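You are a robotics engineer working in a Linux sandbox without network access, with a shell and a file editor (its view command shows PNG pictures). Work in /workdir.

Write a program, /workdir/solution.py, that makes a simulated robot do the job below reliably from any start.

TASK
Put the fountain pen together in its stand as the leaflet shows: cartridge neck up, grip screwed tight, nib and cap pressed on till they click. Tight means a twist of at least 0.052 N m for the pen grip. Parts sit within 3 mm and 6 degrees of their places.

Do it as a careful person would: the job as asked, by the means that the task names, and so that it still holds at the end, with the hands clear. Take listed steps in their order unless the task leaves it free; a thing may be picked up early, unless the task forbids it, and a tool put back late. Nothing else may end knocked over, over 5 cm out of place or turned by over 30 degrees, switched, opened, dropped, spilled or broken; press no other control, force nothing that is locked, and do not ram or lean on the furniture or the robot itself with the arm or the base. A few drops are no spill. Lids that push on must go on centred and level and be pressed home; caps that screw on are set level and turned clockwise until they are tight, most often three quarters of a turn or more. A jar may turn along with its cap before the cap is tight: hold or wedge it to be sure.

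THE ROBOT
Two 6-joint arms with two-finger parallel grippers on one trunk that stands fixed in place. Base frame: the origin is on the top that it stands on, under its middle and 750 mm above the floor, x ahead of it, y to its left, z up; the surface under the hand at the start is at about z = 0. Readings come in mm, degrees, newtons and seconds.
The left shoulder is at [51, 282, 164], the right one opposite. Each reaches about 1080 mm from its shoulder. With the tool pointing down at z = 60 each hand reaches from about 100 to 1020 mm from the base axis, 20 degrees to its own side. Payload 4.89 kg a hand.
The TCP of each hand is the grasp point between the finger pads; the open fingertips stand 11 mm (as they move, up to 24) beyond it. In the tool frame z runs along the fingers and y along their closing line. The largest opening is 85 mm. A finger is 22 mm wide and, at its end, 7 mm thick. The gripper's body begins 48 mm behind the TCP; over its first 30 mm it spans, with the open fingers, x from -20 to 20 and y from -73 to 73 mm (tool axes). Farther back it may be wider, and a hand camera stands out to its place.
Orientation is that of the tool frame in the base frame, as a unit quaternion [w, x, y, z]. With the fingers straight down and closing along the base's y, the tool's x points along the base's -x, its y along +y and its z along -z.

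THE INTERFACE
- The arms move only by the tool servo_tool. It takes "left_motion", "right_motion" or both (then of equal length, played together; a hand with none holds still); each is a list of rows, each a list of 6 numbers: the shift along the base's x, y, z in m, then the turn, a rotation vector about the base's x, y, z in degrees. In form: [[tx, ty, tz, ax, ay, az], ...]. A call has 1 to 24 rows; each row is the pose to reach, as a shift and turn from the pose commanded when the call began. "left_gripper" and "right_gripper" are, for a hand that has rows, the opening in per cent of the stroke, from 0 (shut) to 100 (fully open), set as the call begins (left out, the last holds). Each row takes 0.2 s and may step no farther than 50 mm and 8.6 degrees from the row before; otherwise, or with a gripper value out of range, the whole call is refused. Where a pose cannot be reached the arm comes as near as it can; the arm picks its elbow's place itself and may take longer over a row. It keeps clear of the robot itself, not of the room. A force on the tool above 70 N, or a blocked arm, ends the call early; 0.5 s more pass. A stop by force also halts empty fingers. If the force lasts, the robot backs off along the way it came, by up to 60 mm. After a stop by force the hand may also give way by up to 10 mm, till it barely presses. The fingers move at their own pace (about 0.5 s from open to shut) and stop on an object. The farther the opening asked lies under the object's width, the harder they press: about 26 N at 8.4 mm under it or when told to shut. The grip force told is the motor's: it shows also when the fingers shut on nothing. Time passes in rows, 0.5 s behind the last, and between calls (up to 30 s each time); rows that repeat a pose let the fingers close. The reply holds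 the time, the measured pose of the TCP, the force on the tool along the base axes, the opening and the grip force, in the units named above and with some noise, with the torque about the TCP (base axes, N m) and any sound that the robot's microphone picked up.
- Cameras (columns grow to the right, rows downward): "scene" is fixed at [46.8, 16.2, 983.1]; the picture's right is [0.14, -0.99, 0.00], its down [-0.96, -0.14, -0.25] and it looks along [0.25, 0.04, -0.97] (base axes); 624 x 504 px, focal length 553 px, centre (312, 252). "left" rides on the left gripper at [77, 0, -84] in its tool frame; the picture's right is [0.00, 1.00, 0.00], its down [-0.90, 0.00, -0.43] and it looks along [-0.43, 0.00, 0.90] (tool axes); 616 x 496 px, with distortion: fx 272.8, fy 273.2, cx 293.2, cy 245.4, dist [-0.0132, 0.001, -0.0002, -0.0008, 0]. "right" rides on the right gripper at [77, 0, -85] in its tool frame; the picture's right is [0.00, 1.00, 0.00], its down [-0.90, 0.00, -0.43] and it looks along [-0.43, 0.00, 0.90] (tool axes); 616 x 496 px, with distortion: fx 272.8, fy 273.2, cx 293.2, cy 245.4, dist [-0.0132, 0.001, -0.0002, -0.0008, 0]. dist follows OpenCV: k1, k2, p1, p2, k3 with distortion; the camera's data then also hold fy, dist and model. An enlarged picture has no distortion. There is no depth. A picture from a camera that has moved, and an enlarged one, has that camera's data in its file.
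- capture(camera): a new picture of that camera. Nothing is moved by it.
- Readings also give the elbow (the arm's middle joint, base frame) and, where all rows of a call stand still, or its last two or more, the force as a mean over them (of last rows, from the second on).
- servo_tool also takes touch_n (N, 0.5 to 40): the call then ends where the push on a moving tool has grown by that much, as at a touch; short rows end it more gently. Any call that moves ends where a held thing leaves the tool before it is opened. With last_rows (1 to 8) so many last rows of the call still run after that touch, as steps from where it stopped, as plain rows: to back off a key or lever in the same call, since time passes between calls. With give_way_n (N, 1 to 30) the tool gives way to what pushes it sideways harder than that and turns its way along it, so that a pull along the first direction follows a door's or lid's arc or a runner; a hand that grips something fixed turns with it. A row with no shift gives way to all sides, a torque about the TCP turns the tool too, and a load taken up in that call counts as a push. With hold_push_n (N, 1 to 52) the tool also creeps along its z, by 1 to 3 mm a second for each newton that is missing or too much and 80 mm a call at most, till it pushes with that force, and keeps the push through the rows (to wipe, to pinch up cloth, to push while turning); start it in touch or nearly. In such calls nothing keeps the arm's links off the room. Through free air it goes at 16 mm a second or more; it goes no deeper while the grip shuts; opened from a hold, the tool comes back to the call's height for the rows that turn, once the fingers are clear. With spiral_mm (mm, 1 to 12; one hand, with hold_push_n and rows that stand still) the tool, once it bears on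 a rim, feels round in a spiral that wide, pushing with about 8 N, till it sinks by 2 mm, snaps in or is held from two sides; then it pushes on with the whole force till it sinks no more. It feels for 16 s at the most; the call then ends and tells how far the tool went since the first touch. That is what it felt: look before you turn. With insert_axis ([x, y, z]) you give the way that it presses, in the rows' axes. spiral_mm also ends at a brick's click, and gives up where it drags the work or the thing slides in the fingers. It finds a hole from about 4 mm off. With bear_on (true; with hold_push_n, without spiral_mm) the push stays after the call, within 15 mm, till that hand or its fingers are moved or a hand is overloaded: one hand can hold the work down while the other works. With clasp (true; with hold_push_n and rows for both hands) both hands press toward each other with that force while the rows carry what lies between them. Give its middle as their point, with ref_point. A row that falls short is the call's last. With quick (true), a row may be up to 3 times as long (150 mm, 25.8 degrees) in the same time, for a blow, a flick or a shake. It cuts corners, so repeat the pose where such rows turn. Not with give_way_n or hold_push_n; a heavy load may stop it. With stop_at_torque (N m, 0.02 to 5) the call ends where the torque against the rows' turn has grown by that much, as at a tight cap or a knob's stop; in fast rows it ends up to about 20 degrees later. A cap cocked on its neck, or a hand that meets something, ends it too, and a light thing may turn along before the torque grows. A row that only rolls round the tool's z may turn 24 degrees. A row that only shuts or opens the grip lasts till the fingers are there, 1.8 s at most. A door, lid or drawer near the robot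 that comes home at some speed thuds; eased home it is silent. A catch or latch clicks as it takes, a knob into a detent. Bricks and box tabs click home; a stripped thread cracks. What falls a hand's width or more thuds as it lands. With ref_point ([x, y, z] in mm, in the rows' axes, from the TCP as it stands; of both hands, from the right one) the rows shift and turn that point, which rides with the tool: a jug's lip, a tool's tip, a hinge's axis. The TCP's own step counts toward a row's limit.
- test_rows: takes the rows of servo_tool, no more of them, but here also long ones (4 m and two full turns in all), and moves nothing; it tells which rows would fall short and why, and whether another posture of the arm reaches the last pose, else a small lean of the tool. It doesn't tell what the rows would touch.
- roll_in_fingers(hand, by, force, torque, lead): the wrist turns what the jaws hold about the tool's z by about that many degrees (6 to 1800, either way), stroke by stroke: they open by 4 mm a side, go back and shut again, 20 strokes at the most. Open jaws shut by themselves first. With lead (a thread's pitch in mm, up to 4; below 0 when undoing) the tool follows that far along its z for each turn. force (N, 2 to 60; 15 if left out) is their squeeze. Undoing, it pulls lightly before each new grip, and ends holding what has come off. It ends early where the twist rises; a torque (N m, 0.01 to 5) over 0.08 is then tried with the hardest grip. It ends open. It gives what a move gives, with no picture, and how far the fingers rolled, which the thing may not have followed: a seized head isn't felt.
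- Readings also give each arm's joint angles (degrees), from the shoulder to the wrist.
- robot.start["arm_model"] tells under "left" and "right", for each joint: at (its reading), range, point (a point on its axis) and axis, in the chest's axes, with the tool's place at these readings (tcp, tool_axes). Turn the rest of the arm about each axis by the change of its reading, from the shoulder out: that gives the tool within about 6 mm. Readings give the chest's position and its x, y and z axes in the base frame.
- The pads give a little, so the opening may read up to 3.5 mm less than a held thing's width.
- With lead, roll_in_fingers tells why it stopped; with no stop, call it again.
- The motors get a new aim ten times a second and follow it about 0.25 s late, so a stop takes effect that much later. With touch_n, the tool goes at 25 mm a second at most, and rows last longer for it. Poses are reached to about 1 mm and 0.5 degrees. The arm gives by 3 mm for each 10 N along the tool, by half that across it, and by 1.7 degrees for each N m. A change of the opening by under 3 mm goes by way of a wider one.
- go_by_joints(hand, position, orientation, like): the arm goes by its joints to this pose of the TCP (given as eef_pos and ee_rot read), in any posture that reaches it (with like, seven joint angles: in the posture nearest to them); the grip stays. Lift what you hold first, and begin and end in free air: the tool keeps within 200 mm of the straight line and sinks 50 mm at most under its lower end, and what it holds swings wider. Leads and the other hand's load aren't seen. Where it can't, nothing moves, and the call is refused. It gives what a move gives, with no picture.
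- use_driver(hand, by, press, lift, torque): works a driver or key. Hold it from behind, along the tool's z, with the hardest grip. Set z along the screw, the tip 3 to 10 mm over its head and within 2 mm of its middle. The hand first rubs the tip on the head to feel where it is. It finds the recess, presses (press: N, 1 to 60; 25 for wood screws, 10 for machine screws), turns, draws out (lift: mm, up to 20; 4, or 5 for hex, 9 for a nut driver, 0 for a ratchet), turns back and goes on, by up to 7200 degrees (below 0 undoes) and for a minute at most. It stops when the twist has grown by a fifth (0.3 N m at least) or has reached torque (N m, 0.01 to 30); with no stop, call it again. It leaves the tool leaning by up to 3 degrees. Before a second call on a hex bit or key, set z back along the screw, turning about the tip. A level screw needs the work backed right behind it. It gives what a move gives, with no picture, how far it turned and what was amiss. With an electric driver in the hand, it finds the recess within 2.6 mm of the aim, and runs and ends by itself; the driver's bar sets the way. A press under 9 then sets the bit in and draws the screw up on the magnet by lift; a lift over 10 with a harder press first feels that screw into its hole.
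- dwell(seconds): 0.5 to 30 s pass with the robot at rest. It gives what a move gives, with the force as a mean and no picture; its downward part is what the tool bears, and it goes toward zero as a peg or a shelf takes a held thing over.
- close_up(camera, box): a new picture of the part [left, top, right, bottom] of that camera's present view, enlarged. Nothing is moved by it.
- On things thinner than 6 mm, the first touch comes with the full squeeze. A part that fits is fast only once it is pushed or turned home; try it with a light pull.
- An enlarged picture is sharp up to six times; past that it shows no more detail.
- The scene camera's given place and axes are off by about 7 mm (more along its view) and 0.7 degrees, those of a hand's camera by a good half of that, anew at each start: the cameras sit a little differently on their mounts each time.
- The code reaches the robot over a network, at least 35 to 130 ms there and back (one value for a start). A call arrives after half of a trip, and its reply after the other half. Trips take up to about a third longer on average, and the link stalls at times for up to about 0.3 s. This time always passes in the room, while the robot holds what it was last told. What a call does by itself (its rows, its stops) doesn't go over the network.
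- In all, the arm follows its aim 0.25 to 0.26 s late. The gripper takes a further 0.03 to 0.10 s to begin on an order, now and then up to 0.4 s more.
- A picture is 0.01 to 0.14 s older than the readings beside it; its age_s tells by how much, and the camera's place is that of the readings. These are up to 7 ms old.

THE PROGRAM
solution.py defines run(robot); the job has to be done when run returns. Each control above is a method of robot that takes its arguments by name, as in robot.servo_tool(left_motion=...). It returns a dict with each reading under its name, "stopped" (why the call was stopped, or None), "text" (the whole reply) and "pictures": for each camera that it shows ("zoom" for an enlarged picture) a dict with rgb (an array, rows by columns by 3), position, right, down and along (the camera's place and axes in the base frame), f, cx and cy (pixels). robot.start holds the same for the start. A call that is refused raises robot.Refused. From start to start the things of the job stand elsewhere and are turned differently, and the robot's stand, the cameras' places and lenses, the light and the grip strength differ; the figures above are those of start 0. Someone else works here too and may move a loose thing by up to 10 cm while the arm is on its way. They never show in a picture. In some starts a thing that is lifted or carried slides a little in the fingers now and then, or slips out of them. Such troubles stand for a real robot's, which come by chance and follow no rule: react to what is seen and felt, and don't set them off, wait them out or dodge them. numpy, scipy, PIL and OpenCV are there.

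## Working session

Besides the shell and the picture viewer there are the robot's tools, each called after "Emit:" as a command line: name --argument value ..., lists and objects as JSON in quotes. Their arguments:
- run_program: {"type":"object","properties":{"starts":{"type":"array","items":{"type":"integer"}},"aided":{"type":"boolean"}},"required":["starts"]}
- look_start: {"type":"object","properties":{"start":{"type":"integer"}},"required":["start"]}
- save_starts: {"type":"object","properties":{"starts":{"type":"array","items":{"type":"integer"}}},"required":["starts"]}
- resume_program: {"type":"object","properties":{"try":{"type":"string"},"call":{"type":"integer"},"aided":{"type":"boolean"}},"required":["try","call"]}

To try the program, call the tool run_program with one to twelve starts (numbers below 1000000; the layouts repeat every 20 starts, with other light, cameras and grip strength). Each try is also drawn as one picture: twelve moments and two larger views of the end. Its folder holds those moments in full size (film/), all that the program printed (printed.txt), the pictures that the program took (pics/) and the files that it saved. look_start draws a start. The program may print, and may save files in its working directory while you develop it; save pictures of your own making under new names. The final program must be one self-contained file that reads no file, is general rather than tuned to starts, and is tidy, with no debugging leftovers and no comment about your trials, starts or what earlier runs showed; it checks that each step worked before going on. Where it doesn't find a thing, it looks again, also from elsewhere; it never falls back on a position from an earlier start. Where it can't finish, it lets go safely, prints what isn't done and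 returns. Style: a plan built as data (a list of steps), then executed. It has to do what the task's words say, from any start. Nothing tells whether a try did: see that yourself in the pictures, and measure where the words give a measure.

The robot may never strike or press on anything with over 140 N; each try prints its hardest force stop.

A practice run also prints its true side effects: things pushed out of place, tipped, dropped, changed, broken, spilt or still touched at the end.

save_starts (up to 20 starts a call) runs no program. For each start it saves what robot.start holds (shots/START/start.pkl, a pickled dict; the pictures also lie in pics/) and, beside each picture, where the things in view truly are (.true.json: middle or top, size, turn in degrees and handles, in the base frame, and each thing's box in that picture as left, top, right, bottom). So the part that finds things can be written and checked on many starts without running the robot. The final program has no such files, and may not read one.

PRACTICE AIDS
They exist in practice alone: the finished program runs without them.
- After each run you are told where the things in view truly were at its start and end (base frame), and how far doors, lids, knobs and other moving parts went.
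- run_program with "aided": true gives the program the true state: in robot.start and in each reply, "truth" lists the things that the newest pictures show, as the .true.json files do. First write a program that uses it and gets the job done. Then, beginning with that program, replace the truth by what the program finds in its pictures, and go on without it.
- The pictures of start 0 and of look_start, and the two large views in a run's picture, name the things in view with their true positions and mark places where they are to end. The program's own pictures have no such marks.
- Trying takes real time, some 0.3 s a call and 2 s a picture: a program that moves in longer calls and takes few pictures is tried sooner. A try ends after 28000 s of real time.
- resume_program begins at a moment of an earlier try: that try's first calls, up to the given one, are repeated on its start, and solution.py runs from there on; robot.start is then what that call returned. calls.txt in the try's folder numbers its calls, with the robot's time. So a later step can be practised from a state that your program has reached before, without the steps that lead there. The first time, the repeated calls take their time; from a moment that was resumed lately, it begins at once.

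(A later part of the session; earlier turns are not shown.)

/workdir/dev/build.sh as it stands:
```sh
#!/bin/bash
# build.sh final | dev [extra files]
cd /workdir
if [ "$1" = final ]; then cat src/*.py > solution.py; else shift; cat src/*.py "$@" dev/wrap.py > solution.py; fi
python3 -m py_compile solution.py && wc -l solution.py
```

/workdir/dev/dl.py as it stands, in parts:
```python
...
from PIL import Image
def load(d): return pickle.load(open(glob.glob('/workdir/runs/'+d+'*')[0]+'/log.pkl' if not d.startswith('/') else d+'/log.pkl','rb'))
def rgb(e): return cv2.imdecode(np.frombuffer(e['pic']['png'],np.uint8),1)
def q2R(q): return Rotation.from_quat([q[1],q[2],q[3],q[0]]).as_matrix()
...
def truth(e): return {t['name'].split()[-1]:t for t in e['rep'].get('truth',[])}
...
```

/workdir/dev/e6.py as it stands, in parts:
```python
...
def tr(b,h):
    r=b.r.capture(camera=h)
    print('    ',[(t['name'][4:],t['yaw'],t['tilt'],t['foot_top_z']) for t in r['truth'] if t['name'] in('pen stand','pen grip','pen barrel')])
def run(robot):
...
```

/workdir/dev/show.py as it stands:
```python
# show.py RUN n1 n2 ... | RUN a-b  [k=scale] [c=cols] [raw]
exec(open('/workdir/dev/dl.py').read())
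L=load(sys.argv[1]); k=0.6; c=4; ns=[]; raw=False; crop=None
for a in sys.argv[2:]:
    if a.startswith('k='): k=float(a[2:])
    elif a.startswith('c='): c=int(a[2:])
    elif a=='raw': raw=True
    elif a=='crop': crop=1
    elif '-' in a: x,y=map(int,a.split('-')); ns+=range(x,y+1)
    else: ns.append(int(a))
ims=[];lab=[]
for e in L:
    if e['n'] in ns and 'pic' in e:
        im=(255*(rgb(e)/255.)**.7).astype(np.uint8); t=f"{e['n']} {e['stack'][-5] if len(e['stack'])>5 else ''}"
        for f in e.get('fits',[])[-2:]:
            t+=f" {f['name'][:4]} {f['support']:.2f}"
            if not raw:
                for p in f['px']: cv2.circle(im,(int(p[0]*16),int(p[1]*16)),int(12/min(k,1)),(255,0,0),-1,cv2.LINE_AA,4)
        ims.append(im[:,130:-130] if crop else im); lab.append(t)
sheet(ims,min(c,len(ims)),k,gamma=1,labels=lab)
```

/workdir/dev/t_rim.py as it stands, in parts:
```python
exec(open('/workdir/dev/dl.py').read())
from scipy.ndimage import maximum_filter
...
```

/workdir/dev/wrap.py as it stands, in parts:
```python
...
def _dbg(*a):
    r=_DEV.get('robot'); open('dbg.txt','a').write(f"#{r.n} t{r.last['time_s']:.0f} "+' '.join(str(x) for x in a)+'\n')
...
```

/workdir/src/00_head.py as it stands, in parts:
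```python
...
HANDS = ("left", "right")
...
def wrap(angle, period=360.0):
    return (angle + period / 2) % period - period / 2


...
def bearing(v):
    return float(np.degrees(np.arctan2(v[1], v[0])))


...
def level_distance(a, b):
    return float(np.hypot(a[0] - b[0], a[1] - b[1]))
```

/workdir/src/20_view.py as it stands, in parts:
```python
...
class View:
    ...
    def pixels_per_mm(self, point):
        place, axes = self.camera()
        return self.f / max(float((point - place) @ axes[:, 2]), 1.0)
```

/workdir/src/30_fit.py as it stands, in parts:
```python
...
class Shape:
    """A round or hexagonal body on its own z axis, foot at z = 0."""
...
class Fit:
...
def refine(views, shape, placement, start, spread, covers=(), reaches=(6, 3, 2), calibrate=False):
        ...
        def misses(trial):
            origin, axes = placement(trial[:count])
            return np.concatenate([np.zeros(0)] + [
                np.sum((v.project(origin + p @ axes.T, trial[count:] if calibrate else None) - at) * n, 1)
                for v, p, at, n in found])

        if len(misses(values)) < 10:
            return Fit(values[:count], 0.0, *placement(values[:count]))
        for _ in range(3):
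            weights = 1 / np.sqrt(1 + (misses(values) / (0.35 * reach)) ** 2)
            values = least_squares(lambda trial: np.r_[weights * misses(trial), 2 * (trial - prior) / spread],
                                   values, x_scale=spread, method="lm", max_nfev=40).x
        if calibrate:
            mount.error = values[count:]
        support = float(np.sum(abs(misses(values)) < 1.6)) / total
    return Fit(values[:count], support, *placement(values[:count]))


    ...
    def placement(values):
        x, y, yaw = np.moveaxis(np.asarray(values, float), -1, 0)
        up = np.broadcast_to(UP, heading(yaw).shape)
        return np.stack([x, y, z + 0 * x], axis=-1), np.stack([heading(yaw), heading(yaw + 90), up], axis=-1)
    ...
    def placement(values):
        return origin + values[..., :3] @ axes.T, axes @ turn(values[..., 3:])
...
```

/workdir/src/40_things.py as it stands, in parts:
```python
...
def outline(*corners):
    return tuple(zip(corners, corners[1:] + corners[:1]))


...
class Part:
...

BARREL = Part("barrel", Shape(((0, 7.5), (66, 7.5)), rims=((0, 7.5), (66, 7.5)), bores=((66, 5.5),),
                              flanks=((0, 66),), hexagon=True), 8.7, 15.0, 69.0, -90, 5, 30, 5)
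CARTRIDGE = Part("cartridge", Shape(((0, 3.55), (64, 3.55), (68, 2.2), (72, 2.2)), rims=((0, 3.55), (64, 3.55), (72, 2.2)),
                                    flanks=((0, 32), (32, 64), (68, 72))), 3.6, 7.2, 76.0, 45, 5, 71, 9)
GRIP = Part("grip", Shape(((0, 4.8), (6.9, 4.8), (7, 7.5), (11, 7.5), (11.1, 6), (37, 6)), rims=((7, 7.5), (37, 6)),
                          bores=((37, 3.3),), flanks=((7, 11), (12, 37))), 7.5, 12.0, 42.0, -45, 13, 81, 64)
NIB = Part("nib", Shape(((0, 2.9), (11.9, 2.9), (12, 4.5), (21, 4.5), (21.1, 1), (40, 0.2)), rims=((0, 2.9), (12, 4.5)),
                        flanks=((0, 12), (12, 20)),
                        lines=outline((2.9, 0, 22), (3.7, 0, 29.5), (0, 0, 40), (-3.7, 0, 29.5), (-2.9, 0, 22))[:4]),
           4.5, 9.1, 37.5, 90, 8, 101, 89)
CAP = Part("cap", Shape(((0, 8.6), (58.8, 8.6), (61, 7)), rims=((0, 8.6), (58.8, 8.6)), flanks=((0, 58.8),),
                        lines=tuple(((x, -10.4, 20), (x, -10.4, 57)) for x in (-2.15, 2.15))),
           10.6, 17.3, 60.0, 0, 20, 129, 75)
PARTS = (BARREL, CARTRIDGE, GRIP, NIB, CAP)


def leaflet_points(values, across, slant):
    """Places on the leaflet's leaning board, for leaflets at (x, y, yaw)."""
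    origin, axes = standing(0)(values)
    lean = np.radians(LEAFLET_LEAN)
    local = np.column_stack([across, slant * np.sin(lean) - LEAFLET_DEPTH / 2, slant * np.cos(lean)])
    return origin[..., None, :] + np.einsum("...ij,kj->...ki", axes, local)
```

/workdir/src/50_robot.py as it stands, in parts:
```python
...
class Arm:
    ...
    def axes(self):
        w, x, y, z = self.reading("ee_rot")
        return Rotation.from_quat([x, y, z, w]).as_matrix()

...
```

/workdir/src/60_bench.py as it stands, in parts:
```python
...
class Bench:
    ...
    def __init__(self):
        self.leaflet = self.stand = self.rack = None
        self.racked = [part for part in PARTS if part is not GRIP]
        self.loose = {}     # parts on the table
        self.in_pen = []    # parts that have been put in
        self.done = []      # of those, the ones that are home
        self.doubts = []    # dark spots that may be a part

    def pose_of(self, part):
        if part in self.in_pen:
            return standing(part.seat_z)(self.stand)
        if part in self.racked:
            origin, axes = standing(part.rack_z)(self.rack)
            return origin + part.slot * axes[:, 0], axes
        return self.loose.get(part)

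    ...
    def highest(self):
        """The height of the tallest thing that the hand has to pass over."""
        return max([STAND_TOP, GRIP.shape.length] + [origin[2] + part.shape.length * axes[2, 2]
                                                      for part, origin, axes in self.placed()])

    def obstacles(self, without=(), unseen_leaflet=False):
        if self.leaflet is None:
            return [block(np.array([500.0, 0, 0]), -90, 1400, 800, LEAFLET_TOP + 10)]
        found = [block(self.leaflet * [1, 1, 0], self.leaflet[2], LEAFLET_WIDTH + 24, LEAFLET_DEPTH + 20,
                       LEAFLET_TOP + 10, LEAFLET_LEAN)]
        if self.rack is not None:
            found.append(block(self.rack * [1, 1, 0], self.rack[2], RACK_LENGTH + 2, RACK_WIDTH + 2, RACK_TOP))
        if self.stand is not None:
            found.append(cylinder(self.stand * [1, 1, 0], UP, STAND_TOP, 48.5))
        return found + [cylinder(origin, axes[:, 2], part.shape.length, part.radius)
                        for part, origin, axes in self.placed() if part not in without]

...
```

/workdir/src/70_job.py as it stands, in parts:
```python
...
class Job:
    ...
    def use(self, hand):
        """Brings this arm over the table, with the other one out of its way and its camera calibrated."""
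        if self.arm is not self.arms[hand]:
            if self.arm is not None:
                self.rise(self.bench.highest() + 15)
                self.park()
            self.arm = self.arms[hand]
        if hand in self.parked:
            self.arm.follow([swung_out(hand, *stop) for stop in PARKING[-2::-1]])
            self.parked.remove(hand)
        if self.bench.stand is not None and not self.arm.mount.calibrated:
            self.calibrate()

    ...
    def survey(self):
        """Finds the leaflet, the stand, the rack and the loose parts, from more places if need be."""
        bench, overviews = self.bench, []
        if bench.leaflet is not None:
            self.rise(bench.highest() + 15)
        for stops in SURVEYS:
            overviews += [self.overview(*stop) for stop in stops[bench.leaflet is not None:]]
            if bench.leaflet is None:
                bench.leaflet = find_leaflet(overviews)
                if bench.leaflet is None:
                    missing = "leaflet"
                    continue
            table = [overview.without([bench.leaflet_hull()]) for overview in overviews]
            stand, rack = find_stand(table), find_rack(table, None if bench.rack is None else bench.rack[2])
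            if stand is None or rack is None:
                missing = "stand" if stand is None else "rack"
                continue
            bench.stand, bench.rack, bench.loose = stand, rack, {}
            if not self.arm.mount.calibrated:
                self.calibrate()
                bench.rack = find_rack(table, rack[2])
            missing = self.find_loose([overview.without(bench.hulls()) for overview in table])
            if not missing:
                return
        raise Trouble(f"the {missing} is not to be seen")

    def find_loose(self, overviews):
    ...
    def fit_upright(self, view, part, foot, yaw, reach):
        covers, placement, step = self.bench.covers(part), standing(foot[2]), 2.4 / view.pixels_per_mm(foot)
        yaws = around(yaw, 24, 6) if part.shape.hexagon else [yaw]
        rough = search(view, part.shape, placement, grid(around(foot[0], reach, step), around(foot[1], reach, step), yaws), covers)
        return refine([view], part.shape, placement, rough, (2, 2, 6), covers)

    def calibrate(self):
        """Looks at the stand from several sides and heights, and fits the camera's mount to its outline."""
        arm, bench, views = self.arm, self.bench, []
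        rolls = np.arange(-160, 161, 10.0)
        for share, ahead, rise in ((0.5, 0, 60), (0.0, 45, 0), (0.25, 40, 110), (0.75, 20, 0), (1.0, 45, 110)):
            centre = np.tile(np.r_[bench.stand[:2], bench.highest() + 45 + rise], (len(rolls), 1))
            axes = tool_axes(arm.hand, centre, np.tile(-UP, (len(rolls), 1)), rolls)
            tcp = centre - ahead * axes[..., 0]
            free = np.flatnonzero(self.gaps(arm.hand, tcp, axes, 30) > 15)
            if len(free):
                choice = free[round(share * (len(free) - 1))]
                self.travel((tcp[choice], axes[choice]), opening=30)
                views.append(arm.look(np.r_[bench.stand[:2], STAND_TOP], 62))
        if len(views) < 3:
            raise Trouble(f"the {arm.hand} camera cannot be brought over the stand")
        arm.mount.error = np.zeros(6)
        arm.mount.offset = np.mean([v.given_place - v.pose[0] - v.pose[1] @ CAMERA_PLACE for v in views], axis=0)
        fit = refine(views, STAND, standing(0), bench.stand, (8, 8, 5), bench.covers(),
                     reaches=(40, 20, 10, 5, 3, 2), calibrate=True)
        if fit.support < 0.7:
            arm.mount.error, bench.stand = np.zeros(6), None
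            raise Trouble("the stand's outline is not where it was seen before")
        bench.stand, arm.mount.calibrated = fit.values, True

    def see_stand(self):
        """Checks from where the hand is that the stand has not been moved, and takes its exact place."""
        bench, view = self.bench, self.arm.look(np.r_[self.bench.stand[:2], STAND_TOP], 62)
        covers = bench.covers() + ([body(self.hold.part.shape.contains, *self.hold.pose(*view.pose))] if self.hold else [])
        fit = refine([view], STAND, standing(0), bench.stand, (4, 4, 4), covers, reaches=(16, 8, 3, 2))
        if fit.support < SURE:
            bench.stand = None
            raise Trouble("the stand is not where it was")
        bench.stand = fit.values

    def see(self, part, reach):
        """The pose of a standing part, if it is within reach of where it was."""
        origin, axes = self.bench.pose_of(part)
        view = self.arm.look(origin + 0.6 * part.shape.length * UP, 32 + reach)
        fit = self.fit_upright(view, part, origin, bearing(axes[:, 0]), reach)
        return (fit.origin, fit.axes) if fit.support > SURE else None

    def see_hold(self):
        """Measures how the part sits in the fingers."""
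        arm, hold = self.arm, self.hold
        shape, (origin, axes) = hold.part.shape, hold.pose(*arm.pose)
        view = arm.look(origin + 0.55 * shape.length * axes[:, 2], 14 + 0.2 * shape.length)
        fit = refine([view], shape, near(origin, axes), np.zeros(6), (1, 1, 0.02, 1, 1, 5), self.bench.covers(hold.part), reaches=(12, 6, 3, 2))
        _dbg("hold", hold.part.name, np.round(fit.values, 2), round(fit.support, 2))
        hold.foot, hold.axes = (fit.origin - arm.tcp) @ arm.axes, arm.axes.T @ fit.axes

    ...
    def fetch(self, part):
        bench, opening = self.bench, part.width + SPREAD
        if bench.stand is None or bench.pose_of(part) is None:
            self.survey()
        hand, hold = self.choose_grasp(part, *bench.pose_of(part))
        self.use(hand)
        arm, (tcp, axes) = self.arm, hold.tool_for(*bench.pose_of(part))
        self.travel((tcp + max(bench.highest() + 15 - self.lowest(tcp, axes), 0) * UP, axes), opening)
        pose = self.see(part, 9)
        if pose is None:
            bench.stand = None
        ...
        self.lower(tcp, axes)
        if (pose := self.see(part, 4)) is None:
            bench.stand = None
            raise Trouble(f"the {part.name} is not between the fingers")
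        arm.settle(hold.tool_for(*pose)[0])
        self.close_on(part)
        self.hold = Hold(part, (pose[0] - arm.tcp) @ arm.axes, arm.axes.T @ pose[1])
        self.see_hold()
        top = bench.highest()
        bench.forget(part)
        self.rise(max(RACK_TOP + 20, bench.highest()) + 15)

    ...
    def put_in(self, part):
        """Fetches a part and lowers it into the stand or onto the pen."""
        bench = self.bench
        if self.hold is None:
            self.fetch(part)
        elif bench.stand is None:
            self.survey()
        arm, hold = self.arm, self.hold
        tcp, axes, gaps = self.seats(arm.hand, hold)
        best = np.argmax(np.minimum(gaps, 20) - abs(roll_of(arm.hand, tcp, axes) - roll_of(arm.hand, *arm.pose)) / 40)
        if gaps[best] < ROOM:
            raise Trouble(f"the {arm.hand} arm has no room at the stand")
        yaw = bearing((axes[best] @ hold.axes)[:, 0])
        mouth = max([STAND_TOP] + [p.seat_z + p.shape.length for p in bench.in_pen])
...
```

View /workdir/pics/a.png

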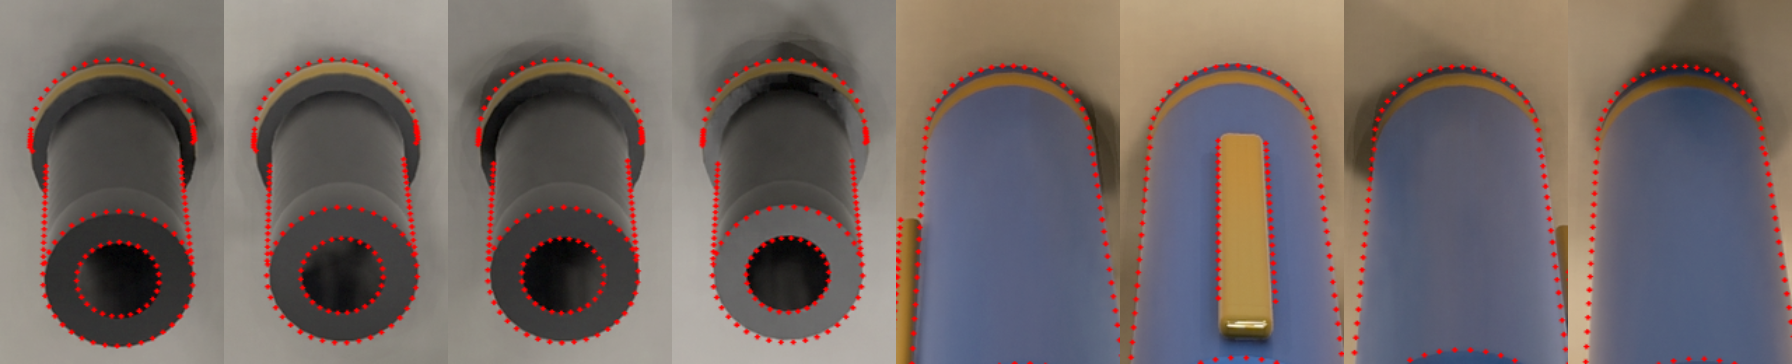

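```bash
cd /workdir; python3 - <<'E'
p='src/40_things.py'; s=open(p).read()
a=s.index('BARREL = Part('); b=s.index('PARTS = (')
s=s[:a]+'''BARREL = Part(
    "barrel", radius=8.7, width=15.0, hold=69.0, slot=-90, rack_z=5, entry_z=30, seat_z=5,
    shape=Shape(((0, 7.45), (66, 7.45)), rims=((0.3, 7.4), (65.7, 7.4)), bores=((66, 5.5),), flanks=((0, 66),),
                hexagon=True))
CARTRIDGE = Part(
    "cartridge", radius=3.6, width=7.2, hold=76.0, slot=45, rack_z=5, entry_z=71, seat_z=9,
    shape=Shape(((0, 3.55), (64, 3.55), (68, 2.2), (72, 2.2)), rims=((0, 3.55), (64, 3.55), (72, 2.2)),
                flanks=((0, 32), (32, 64), (68, 72))))
GRIP = Part(
    "grip", radius=7.5, width=12.0, hold=42.0, slot=-45, rack_z=13, entry_z=81, seat_z=64,
    shape=Shape(((0, 4.8), (6.7, 4.8), (6.8, 7.4), (11, 7.4), (11.1, 5.7), (28, 5.7), (30, 5.9), (37, 5.9)),
                rims=((8, 7.4), (10.6, 7.4), (37, 5.9)), bores=((37, 3.3),), flanks=((7, 11), (12, 37))))
NIB = Part(
    "nib", radius=4.5, width=9.1, hold=37.5, slot=90, rack_z=8, entry_z=101, seat_z=89,
    shape=Shape(((0, 2.9), (11.9, 2.9), (12, 4.45), (21, 4.45), (21.1, 2.7), (30, 2.5), (35, 0.5), (40, 0.1)),
                rims=((0, 2.9), (12.2, 4.45), (20.7, 4.45)), flanks=((0, 11.9), (12, 21)),
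                lines=outline((2.9, -0.8, 22), (3.75, -0.8, 29.7), (0, -0.7, 40), (-3.75, -0.8, 29.7), (-2.9, -0.8, 22))[:4]))
CAP = Part(
    "cap", radius=10.6, width=17.3, hold=60.0, slot=0, rack_z=20, entry_z=101, seat_z=75,
    shape=Shape(((0, 8.55), (58.8, 8.55), (61, 6.95)), flanks=((0, 58.8),),
                rims=((0, 8.55), (2, 8.6), (5.1, 8.6), (58.8, 8.55), (61, 6.95)),
                lines=tuple(((x, -10.0, 20), (x, -10.0, 56)) for x in (-2.1, 2.1))))
'''+s[b:]
open(p,'w').write(s)
p='src/30_fit.py'; s=open(p).read()
s=s.replace("        support = float(np.sum(abs(misses(values)) < 1.6)) / total\n","""        tolerance = max(1.6, 0.2 * views[0].pixels_per_mm(placement(values[:count])[0]))
        support = float(np.sum(abs(misses(values)) < tolerance)) / total
""")
open(p,'w').write(s)

p='src/60_bench.py'; s=open(p).read()
s=s.replace('''        self.doubts = []    # dark spots that may be a part
''','''        self.stale = True   # whether something has been missed where it was
''').replace(", unseen_leaflet=False","")
open(p,'w').write(s)

p='src/70_job.py'; s=open(p).read()
s=s.replace('''            if not missing:
                return
''','''            if not missing:
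                bench.stale = False
                return
''')
s=s.replace("arm.mount.error, bench.stand = np.zeros(6), None","arm.mount.error, bench.stale = np.zeros(6), True")
s=s.replace("bench.stand = None","bench.stale = True")
s=s.replace("if bench.stand is None or bench.pose_of(part) is None:","if bench.stale:").replace("elif bench.stand is None:","elif bench.stale:")
s=s.replace("        top = bench.highest()\n","")
s=s.replace("if self.bench.stand is not None and not self.arm.mount.calibrated:","if not self.bench.stale and not self.arm.mount.calibrated:")
s=s.replace('''        fit = self.fit_upright(view, part, origin, bearing(axes[:, 0]), reach)
''','''        fit = self.fit_upright(view, part, origin, bearing(axes[:, 0]), reach)
        _dbg("see", part.name, round(fit.support, 2))
''')
open(p,'w').write(s)
E
cat > dev/rep.py <<'E'
# rep.py RUNPREFIX : one line a try on troubles and on weak fits
exec(open('/workdir/dev/dl.py').read())
from collections import defaultdict
for d in sorted(glob.glob('/workdir/runs/'+sys.argv[1]+'*'),key=lambda s:int(s.split('start')[-1])):
    L=load(d); out=[]; last={}; sup=defaultdict(lambda:1); ref={}
    for e in L:
        for f in e.get('fits',[]):
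            k=f['name'][:4]+('H' if 'see_hold' in e['stack'] else ''); sup[k]=min(sup[k],f['support'])
        T=truth(e) if 'pic' in e else {}
        for n,t in T.items():
            if n in('stand','rack','leaflet') or (n=='grip' and t['foot_top_z'][0]<1):
                if n in last and level_distance(last[n],t['centre'])>4: out.append(f"#{e['n']} {n} moved {np.subtract(t['centre'],last[n])[:2]}")
                last[n]=t['centre']
        if 'see_hold' in e['stack'] and T and e.get('fits'):
            n=e['fits'][0]['name']; h=e['kw']['camera']; tcp,R=np.array(e['pose'][h][0]),q2R(e['pose'][h][1])
            if n in T:
                x=np.r_[(np.array(T[n]['centre'])-tcp)@R,T[n]['tilt'],T[n]['yaw']-bearing(-R[:,0])]
                if 'fetch' in e['stack']: ref[n]=x
                elif n in ref:
                    dx=x-ref[n]; dx[4]=wrap(dx[4])
                    if abs(dx[:3]).max()>1.8 or abs(dx[3])>1 or abs(dx[4])>4: out.append(f"#{e['n']} {n} slid {np.round(dx,1)}")
        if e['rep'].get('stopped') and 'force on the tool changed' not in e['rep']['stopped'] and 'torque grew' not in e['rep']['stopped']: out.append(f"#{e['n']} {e['rep']['stopped'][:110]}")
    dbg=open(d+'/dbg.txt').read().split('\n') if os.path.exists(d+'/dbg.txt') else []
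    taps={l.split()[3][:4]:int(l.split()[4]) for l in dbg if ' tap ' in l and l.split()[4]!='0'}
    print(d.split('start')[-1],{h for h in HANDS if any(e['kw'].get('camera')==h for e in L)},'taps',taps,'weak',{k:round(v,2) for k,v in sup.items() if v<.65},*out)
E
dev/build.sh dev
```

```text
1429 solution.py
```

Emit:
run_program --starts '[0,5,6,7,8,10,11,12]' --aided true

```text
start 0: the program ran to its end; ended at 340 s after 215 calls; force stops 0; side effects: none; picture: runs/014_start0/film.png
truly, at the start (base frame, mm): pen stand middle [245.0, 182.0, 15.0], turned -38.0 degrees; pen barrel middle [264.0, 8.0, 38.0], turned -92.0 degrees; ink cartridge middle [260.0, -127.0, 41.0], turned -92.0 degrees; pen grip middle [337.0, 194.0, 19.0], turned -5.0 degrees; pen nib middle [258.0, -172.0, 28.0], turned -92.0 degrees; pen cap middle [260.0, -82.0, 51.0], turned -92.0 degrees; fountain pen leaflet middle [500.0, 205.0, 133.0], turned -81.0 degrees; pen parts rack middle [261.0, -82.0, 17.0], turned -92.0 degrees
truly, at the end (base frame, mm): pen stand middle [245.0, 182.0, 15.0], turned -38.0 degrees; pen barrel middle [245.0, 182.0, 38.0], turned -97.0 degrees; pen grip middle [245.0, 182.0, 83.0], turned 12.0 degrees; pen cap middle [244.0, 182.0, 106.0], turned -107.0 degrees
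The pen is put together.

start 5: the program ran to its end; ended at 192 s after 126 calls; force stops 0; side effects: none; picture: runs/014_start5/film.png
truly, at the start (base frame, mm): pen stand middle [197.0, 262.0, 15.0], turned 165.0 degrees; pen barrel middle [241.0, -6.0, 38.0], turned -116.0 degrees; pen cap middle [201.0, -86.0, 51.0], turned -116.0 degrees; fountain pen leaflet middle [441.0, 223.0, 133.0], turned -96.0 degrees; pen parts rack middle [202.0, -86.0, 17.0], turned -116.0 degrees
truly, at the end (base frame, mm): pen stand middle [197.0, 262.0, 15.0], turned 165.0 degrees; pen barrel middle [197.0, 261.0, 38.0], turned -75.0 degrees; pen grip middle [168.0, -238.0, 19.0], turned 167.0 degrees; pen nib middle [162.0, -167.0, 28.0], turned -116.0 degrees; pen cap middle [201.0, -86.0, 51.0], turned -116.0 degrees; pen parts rack middle [202.0, -86.0, 17.0], turned -116.0 degrees
set the grip on the barrel: the fingers shut to 0.0 mm, which is not the grip's width
set the grip on the barrel: the fingers shut to 0.0 mm, which is not the grip's width
set the grip on the barrel: the fingers shut to 0.4 mm, which is not the grip's width
Not done: set the grip on the barrel

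start 6: the program ran to its end; ended at 359 s after 231 calls; force stops 0; side effects: none; picture: runs/014_start6/film.png
truly, at the start (base frame, mm): pen stand middle [89.0, 203.0, 15.0], turned 26.0 degrees; pen barrel middle [131.0, 10.0, 38.0], turned -86.0 degrees; ink cartridge middle [140.0, -125.0, 41.0], turned -86.0 degrees; pen grip middle [214.0, -69.0, 19.0], turned 67.0 degrees; pen cap middle [136.0, -80.0, 51.0], turned -86.0 degrees; fountain pen leaflet middle [366.0, 268.0, 133.0], turned -91.0 degrees; pen parts rack middle [137.0, -80.0, 17.0], turned -86.0 degrees
truly, at the end (base frame, mm): pen stand middle [89.0, 203.0, 15.0], turned 25.0 degrees; pen barrel middle [89.0, 203.0, 38.0], turned -95.0 degrees; pen grip middle [89.0, 203.0, 83.0], turned 97.0 degrees; pen cap middle [88.0, 203.0, 106.0], turned -88.0 degrees
The pen is put together.

start 7: the program ran to its end; ended at 341 s after 213 calls; force stops 0; side effects: none; picture: runs/014_start7/film.png
truly, at the start (base frame, mm): pen stand middle [163.0, 172.0, 15.0], turned -6.0 degrees; pen barrel middle [183.0, 13.0, 38.0], turned -94.0 degrees; ink cartridge middle [173.0, -121.0, 41.0], turned -94.0 degrees; pen grip middle [231.0, -246.0, 19.0], turned -58.0 degrees; pen nib middle [169.0, -166.0, 28.0], turned -94.0 degrees; pen cap middle [176.0, -76.0, 51.0], turned -94.0 degrees; fountain pen leaflet middle [422.0, 247.0, 133.0], turned -99.0 degrees
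truly, at the end (base frame, mm): pen stand middle [162.0, 172.0, 15.0], turned -7.0 degrees; pen barrel middle [163.0, 172.0, 38.0], turned -65.0 degrees; pen grip middle [163.0, 172.0, 83.0], turned -14.0 degrees; pen cap middle [162.0, 172.0, 106.0], turned -67.0 degrees
The pen is put together.

start 8: the program ran to its end; ended at 141 s after 86 calls; force stops 0; side effects: none; picture: runs/014_start8/film.png
truly, at the start (base frame, mm): pen stand middle [76.0, 219.0, 15.0], turned -81.0 degrees; pen barrel middle [131.0, 114.0, 38.0], turned -90.0 degrees; ink cartridge middle [131.0, -21.0, 41.0], turned -90.0 degrees; pen nib middle [130.0, -66.0, 28.0], turned -90.0 degrees; pen cap middle [130.0, 24.0, 51.0], turned -90.0 degrees; fountain pen leaflet middle [377.0, 320.0, 133.0], turned -96.0 degrees
truly, at the end (base frame, mm): pen stand middle [76.0, 219.0, 15.0], turned -81.0 degrees; pen barrel middle [77.0, 219.0, 38.0], turned -83.0 degrees; ink cartridge middle [131.0, -21.0, 41.0], turned -90.0 degrees; pen grip middle [215.0, 86.0, 19.0], turned 110.0 degrees; pen nib middle [130.0, -66.0, 28.0], turned -90.0 degrees; pen cap middle [130.0, 24.0, 51.0], turned -90.0 degrees; pen parts rack middle [131.0, 24.0, 17.0], turned -90.0 degrees; fountain pen leaflet middle [377.0, 320.0, 133.0], turned -96.0 degrees
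put the cartridge into the barrel, neck up: the cartridge is not between the fingers
put the cartridge into the barrel, neck up: the cartridge is not between the fingers
put the cartridge into the barrel, neck up: the cartridge is not between the fingers
Not done: put the cartridge into the barrel, neck up

start 10: the program ran to its end; ended at 368 s after 220 calls; force stops 0; side effects: none; picture: runs/014_start10/film.png
truly, at the start (base frame, mm): pen stand middle [176.0, 194.0, 15.0], turned -153.0 degrees; pen barrel middle [237.0, -49.0, 38.0], turned -87.0 degrees; ink cartridge middle [245.0, -184.0, 41.0], turned -87.0 degrees; pen grip middle [315.0, -95.0, 19.0], turned 41.0 degrees; pen cap middle [241.0, -139.0, 51.0], turned -87.0 degrees; fountain pen leaflet middle [464.0, 227.0, 133.0], turned -84.0 degrees; pen parts rack middle [242.0, -139.0, 17.0], turned -87.0 degrees
truly, at the end (base frame, mm): pen stand middle [176.0, 194.0, 15.0], turned -154.0 degrees; pen barrel middle [176.0, 194.0, 38.0], turned -32.0 degrees; pen grip middle [176.0, 194.0, 83.0], turned 80.0 degrees; pen cap middle [176.0, 194.0, 106.0], turned -34.0 degrees
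The pen is put together.

start 11: the program ran to its end; ended at 401 s after 238 calls; force stops 0; side effects: none; picture: runs/014_start11/film.png
truly, at the start (base frame, mm): pen stand middle [108.0, 105.0, 15.0], turned 102.0 degrees; pen barrel middle [168.0, -92.0, 38.0], turned -87.0 degrees; ink cartridge middle [174.0, -227.0, 41.0], turned -87.0 degrees; pen grip middle [256.0, -298.0, 19.0], turned -48.0 degrees; pen nib middle [177.0, -272.0, 28.0], turned -87.0 degrees; pen cap middle [171.0, -182.0, 51.0], turned -87.0 degrees; fountain pen leaflet middle [459.0, 105.0, 133.0], turned -88.0 degrees; pen parts rack middle [172.0, -182.0, 17.0], turned -87.0 degrees
truly, at the end (base frame, mm): pen stand middle [108.0, 105.0, 15.0], turned 102.0 degrees; pen barrel middle [108.0, 105.0, 38.0], turned -77.0 degrees; ink cartridge middle [108.0, 105.0, 45.0], turned -32.0 degrees; pen grip middle [108.0, 105.0, 83.0], turned 44.0 degrees; pen nib middle [108.0, 105.0, 109.0], turned -77.0 degrees; pen cap middle [107.0, 104.0, 106.0], turned -78.0 degrees; fountain pen leaflet middle [459.0, 105.0, 133.0], turned -88.0 degrees
The pen is put together.

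start 12: the program ran to its end; ended at 418 s after 243 calls; force stops 0; side effects: none; picture: runs/014_start12/film.png
truly, at the start (base frame, mm): pen stand middle [172.0, 223.0, 15.0], turned 154.0 degrees; pen barrel middle [204.0, -37.0, 38.0], turned -96.0 degrees; pen grip middle [111.0, -229.0, 19.0], turned 43.0 degrees; pen cap middle [193.0, -126.0, 51.0], turned -96.0 degrees; fountain pen leaflet middle [405.0, 164.0, 133.0], turned -90.0 degrees; pen parts rack middle [194.0, -126.0, 17.0], turned -96.0 degrees
truly, at the end (base frame, mm): pen stand middle [172.0, 223.0, 15.0], turned 154.0 degrees; pen barrel middle [172.0, 223.0, 38.0], turned -86.0 degrees; pen grip middle [172.0, 223.0, 83.0], turned 122.0 degrees; pen cap middle [171.0, 224.0, 106.0], turned -111.0 degrees; fountain pen leaflet middle [405.0, 164.0, 133.0], turned -90.0 degrees
The pen is put together.
```

```bash
cd /workdir; python3 dev/rep.py 014
```

```text
0 {'right'} taps {} weak {'nib': 0.63, 'nibH': 0.53} #195 cap slid [ -0.1  -0.1   0.5   0.  -13.8]
5 {'right'} taps {} weak {}
6 {'right'} taps {'barr': 1, 'cap': 1} weak {} #210 cap slid [ 0.3 -0.8 -0.4  0.  13.3]
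7 {'right'} taps {} weak {'nib': 0.63, 'nibH': 0.55} #95 grip slid [  0.1   0.1   0.2   0.  -18.5]
8 {'right'} taps {} weak {'cart': 0.53}
10 {'right'} taps {} weak {'nib': 0.6, 'nibH': 0.58}
11 {'right', 'left'} taps {} weak {}
12 {'right', 'left'} taps {} weak {'nibH': 0.34} #189 nib slid [0.  0.3 2.5 1.  0.5] #224 cap slid [ -0.6   0.6   0.    0.  -19.9]
```

```bash
cd /workdir; python3 - <<'E'
exec(open('/workdir/dev/dl.py').read())
for d in ('014_start5','014_start8'):
    L=load(d); print([(e['n'],e['stack'][-4][:6],[(f['name'][:4],round(f['support'],2)) for f in e.get('fits',[])]) for e in L if 'pic' in e and 'calib' not in ''.join(e['stack'])][:22])
E
python3 dev/show.py 014_start5 9 11 22-27 80-95 k=0.6 c=6; cp pics/a.png pics/b.png; python3 dev/show.py 014_start8 60-74 k=0.6 c=6; python3 -c "
from PIL import Image
a,b=Image.open('/workdir/pics/b.png'),Image.open('/workdir/pics/a.png'); c=Image.new('RGB',(max(a.width,b.width),a.height+b.height)); c.paste(a,(0,0)); c.paste(b,(0,a.height)); c.save('/workdir/pics/a.png')"
```

```text
[(6, 'overvi', []), (8, 'overvi', [('stan', 1.0)]), (10, 'overvi', [('rack', 0.94), ('rack', 0.94)]), (26, 'find_l', [('grip', 0.85)]), (29, 'see', [('barr', 0.97)]), (33, 'see', [('barr', 0.89)]), (36, 'see_ho', [('barr', 0.85)]), (40, 'see_st', [('stan', 0.99)]), (41, 'see_ho', [('barr', 0.84)]), (52, 'see', [('barr', 0.95)]), (54, 'see', [('cart', 0.93)]), (58, 'see', [('cart', 0.83)]), (61, 'see_ho', [('cart', 0.84)]), (65, 'see_st', [('stan', 0.99)]), (66, 'see', [('barr', 0.88)]), (67, 'see_ho', [('cart', 0.83)]), (77, 'see', [('cart', 0.88)]), (80, 'see', [('grip', 0.89)]), (84, 'see', [('grip', 0.87)]), (96, 'see', [('grip', 0.89)]), (100, 'see', [('grip', 0.88)]), (112, 'see', [('grip', 0.91)])]
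[(6, 'overvi', []), (8, 'overvi', [('stan', 1.0), ('rack', 0.96), ('rack', 0.95)]), (10, 'overvi', []), (23, 'find_l', [('grip', 0.87)]), (26, 'see', [('barr', 0.96)]), (30, 'see', [('barr', 0.81)]), (37, 'see_ho', [('barr', 0.8)]), (41, 'see_st', [('stan', 0.99)]), (42, 'see_ho', [('barr', 0.78)]), (52, 'see', [('barr', 0.95)]), (54, 'see', [('cart', 0.62)]), (58, 'see', [('cart', 0.55)]), (62, 'overvi', [('stan', 1.0), ('rack', 0.97)]), (64, 'overvi', []), (66, 'find_l', [('grip', 0.86)]), (68, 'see', [('cart', 0.61)]), (72, 'see', [('cart', 0.53)]), (76, 'overvi', [('stan', 1.0), ('rack', 0.97)]), (78, 'overvi', []), (80, 'find_l', [('grip', 0.88)]), (82, 'see', [('cart', 0.64)]), (86, 'see', [('cart', 0.53)])]
```

View /workdir/pics/a.png

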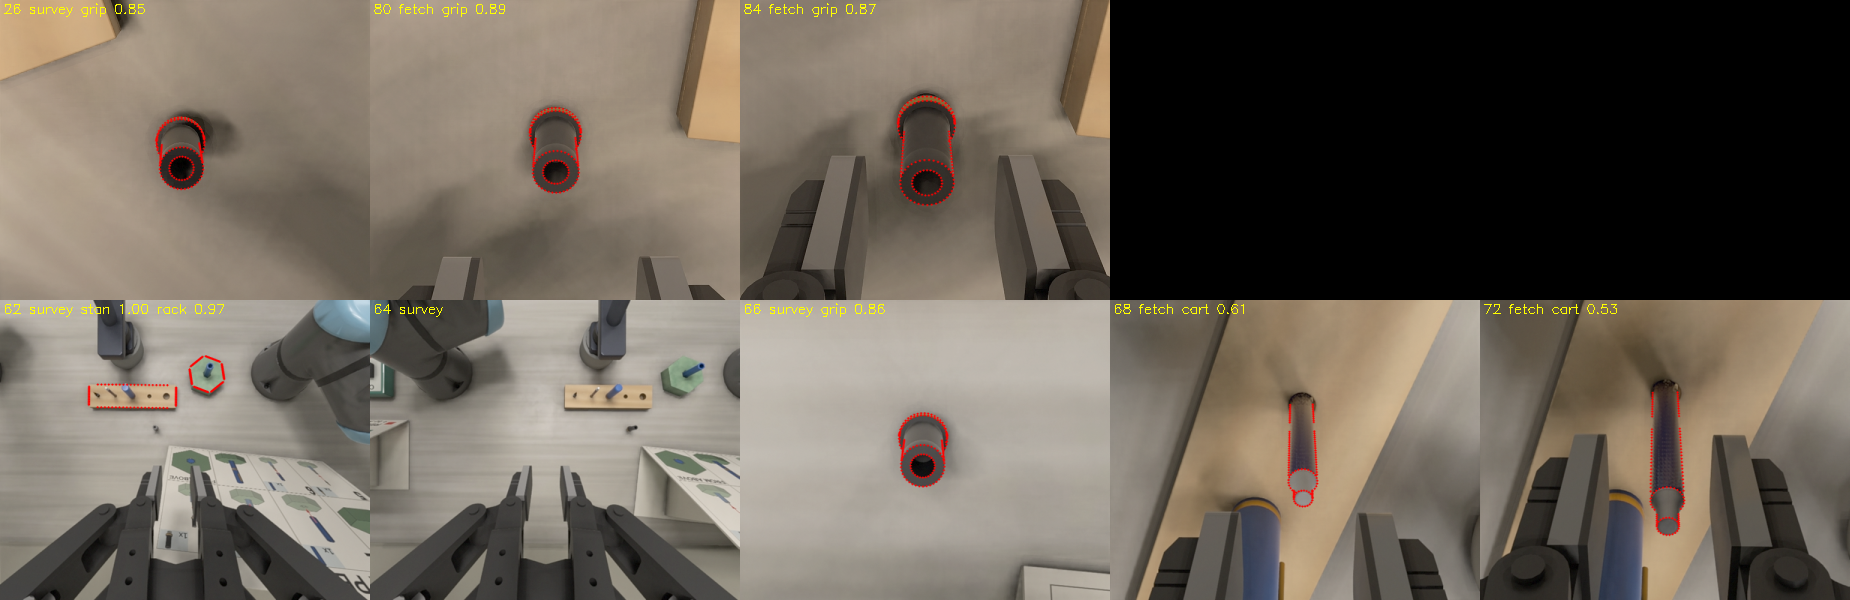

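```bash
cd /workdir; python3 - <<'E'
exec(open('/workdir/dev/dl.py').read())
L=load('014_start5')
for e in L:
    if 80<=e['n']<=96:
        r=e['kw'].get('right_motion'); print(e['n'],e['stack'][-3],r and np.round(np.array(r[-1][:3])*1000,1),e['kw'].get('right_gripper'),e['pose']['right'][0],e['pose']['right'][2],e['rep'].get('right_joint angles'),e['rep'].get('right_contact_force'),[x[:150] for x in e['rep']['text'].split('\n') if not x.startswith(('left','right_','chest','time','right joints','zoom'))][:2] if r else '')
E
```

```text
80 look None None [168.7, -237.6, 117.1] 28.0 None None 
81 follow [-0.5 -0.5  0. ] None [167.8, -238.5, 116.9] 28.0 [19.6, -49.0, 0.0, 151.4, 102.5, 89.8, 39.6] [0.9, 0.2, -0.8] ['head pan, tilt: [-5.2, 62.1]']
82 follow [  0.4   0.4 -45.4] None [168.6, -237.1, 71.2] 28.0 [20.5, -43.3, 0.0, 157.4, 113.9, 90.2, 40.1] [0.3, -1.3, 0.9] ['head pan, tilt: [-5.2, 62.1]']
83 shift [ -0.4  -1.  -24.2] None [168.6, -237.1, 63.3] 28.0 [20.4, -42.3, 0.0, 158.5, 116.1, 90.1, 40.0] [0.1, 0.0, -0.1] ["right hand out of reach, approached as far as the arm can: row 3 (row 3: the arm would meet the robot's body; short by 5.0 mm and 0.0 degrees)", 'head pan, tilt: [-5.2, 62.1]']
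84 look None None [168.6, -237.1, 63.3] 28.0 None None 
85 shift [ -0.5  -0.9 -13. ] None [168.5, -237.1, 63.3] 28.0 [20.4, -42.3, 0.0, 158.5, 116.1, 90.1, 40.0] [0.2, 0.0, -0.4] ["right hand out of reach, approached as far as the arm can: row 1 (row 1: the arm would meet the robot's body; short by 15.0 mm and 0.0 degrees)", 'head pan, tilt: [-5.2, 62.1]']
86 shift [-0.3 -0.5 -8.1] None [168.5, -237.1, 63.3] 28.0 [20.4, -42.3, 0.0, 158.5, 116.1, 90.1, 40.0] [-0.6, 1.1, -0.1] ["right hand out of reach, approached as far as the arm can: row 1 (row 1: the arm would meet the robot's body; short by 7.0 mm and 0.0 degrees)", 'head pan, tilt: [-5.2, 62.1]']
87 shift [-0.3 -0.5 -8.1] None [168.5, -237.1, 63.3] 28.0 [20.4, -42.3, 0.0, 158.5, 116.1, 90.1, 40.0] [-0.5, -0.8, 0.1] ["right hand out of reach, approached as far as the arm can: row 1 (row 1: the arm would meet the robot's body; short by 8.0 mm and 0.0 degrees)", 'head pan, tilt: [-5.2, 62.1]']
88 shift [-0.3 -0.5 -8.1] None [168.5, -237.1, 63.3] 28.0 [20.4, -42.3, 0.0, 158.5, 116.1, 90.1, 40.0] [-0.8, -0.7, 0.5] ["right hand out of reach, approached as far as the arm can: row 1 (row 1: the arm would meet the robot's body; short by 8.0 mm and 0.0 degrees)", 'head pan, tilt: [-5.2, 62.1]']
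89 shift [-0.3 -0.5 -8.1] None [168.5, -237.1, 63.3] 28.0 [20.4, -42.3, 0.0, 158.5, 116.1, 90.1, 40.0] [-0.3, 0.9, -0.1] ["right hand out of reach, approached as far as the arm can: row 1 (row 1: the arm would meet the robot's body; short by 8.0 mm and 0.0 degrees)", 'head pan, tilt: [-5.2, 62.1]']
90 shift [-0.3 -0.5 -8.1] None [168.5, -237.1, 63.3] 28.0 [20.4, -42.3, 0.0, 158.5, 116.1, 90.1, 40.0] [0.6, 0.0, -1.0] ["right hand out of reach, approached as far as the arm can: row 1 (row 1: the arm would meet the robot's body; short by 8.0 mm and 0.0 degrees)", 'head pan, tilt: [-5.2, 62.1]']
91 shift [-0.3 -0.5 -8.1] None [168.5, -237.1, 63.3] 28.0 [20.4, -42.3, 0.0, 158.5, 116.1, 90.1, 40.0] [0.1, -0.5, 0.3] ["right hand out of reach, approached as far as the arm can: row 1 (row 1: the arm would meet the robot's body; short by 9.0 mm and 0.0 degrees)", 'head pan, tilt: [-5.2, 62.1]']
92 shift [-0.3 -0.5 -8.1] None [168.5, -237.1, 63.3] 28.0 [20.4, -42.3, 0.0, 158.5, 116.1, 90.1, 40.0] [-0.2, 0.3, 0.2] ["right hand out of reach, approached as far as the arm can: row 1 (row 1: the arm would meet the robot's body; short by 8.0 mm and 0.0 degrees)", 'head pan, tilt: [-5.2, 62.1]']
93 close_on [0. 0. 0.] 0.0 [168.5, -237.1, 63.3] 0.0 [20.4, -42.3, 0.0, 158.5, 116.1, 90.1, 40.0] [0.4, 0.5, 0.8] ['head pan, tilt: [-5.2, 62.1]']
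94 set_opening [0. 0. 0.] 32.94117647058824 [168.5, -237.1, 63.3] 27.8 [20.4, -42.3, 0.0, 158.5, 116.1, 90.1, 40.0] [0.5, 0.6, -0.9] ['head pan, tilt: [-5.2, 62.1]']
95 follow [-0.3 -1.  56.2] 32.94117647058824 [170.3, -239.5, 120.9] 27.8 [19.5, -48.7, 0.0, 150.7, 102.0, 90.1, 39.6] [0.8, -0.3, -0.6] ['head pan, tilt: [-5.2, 62.1]']
96 look None None [170.3, -239.5, 120.9] 27.8 None None 
```

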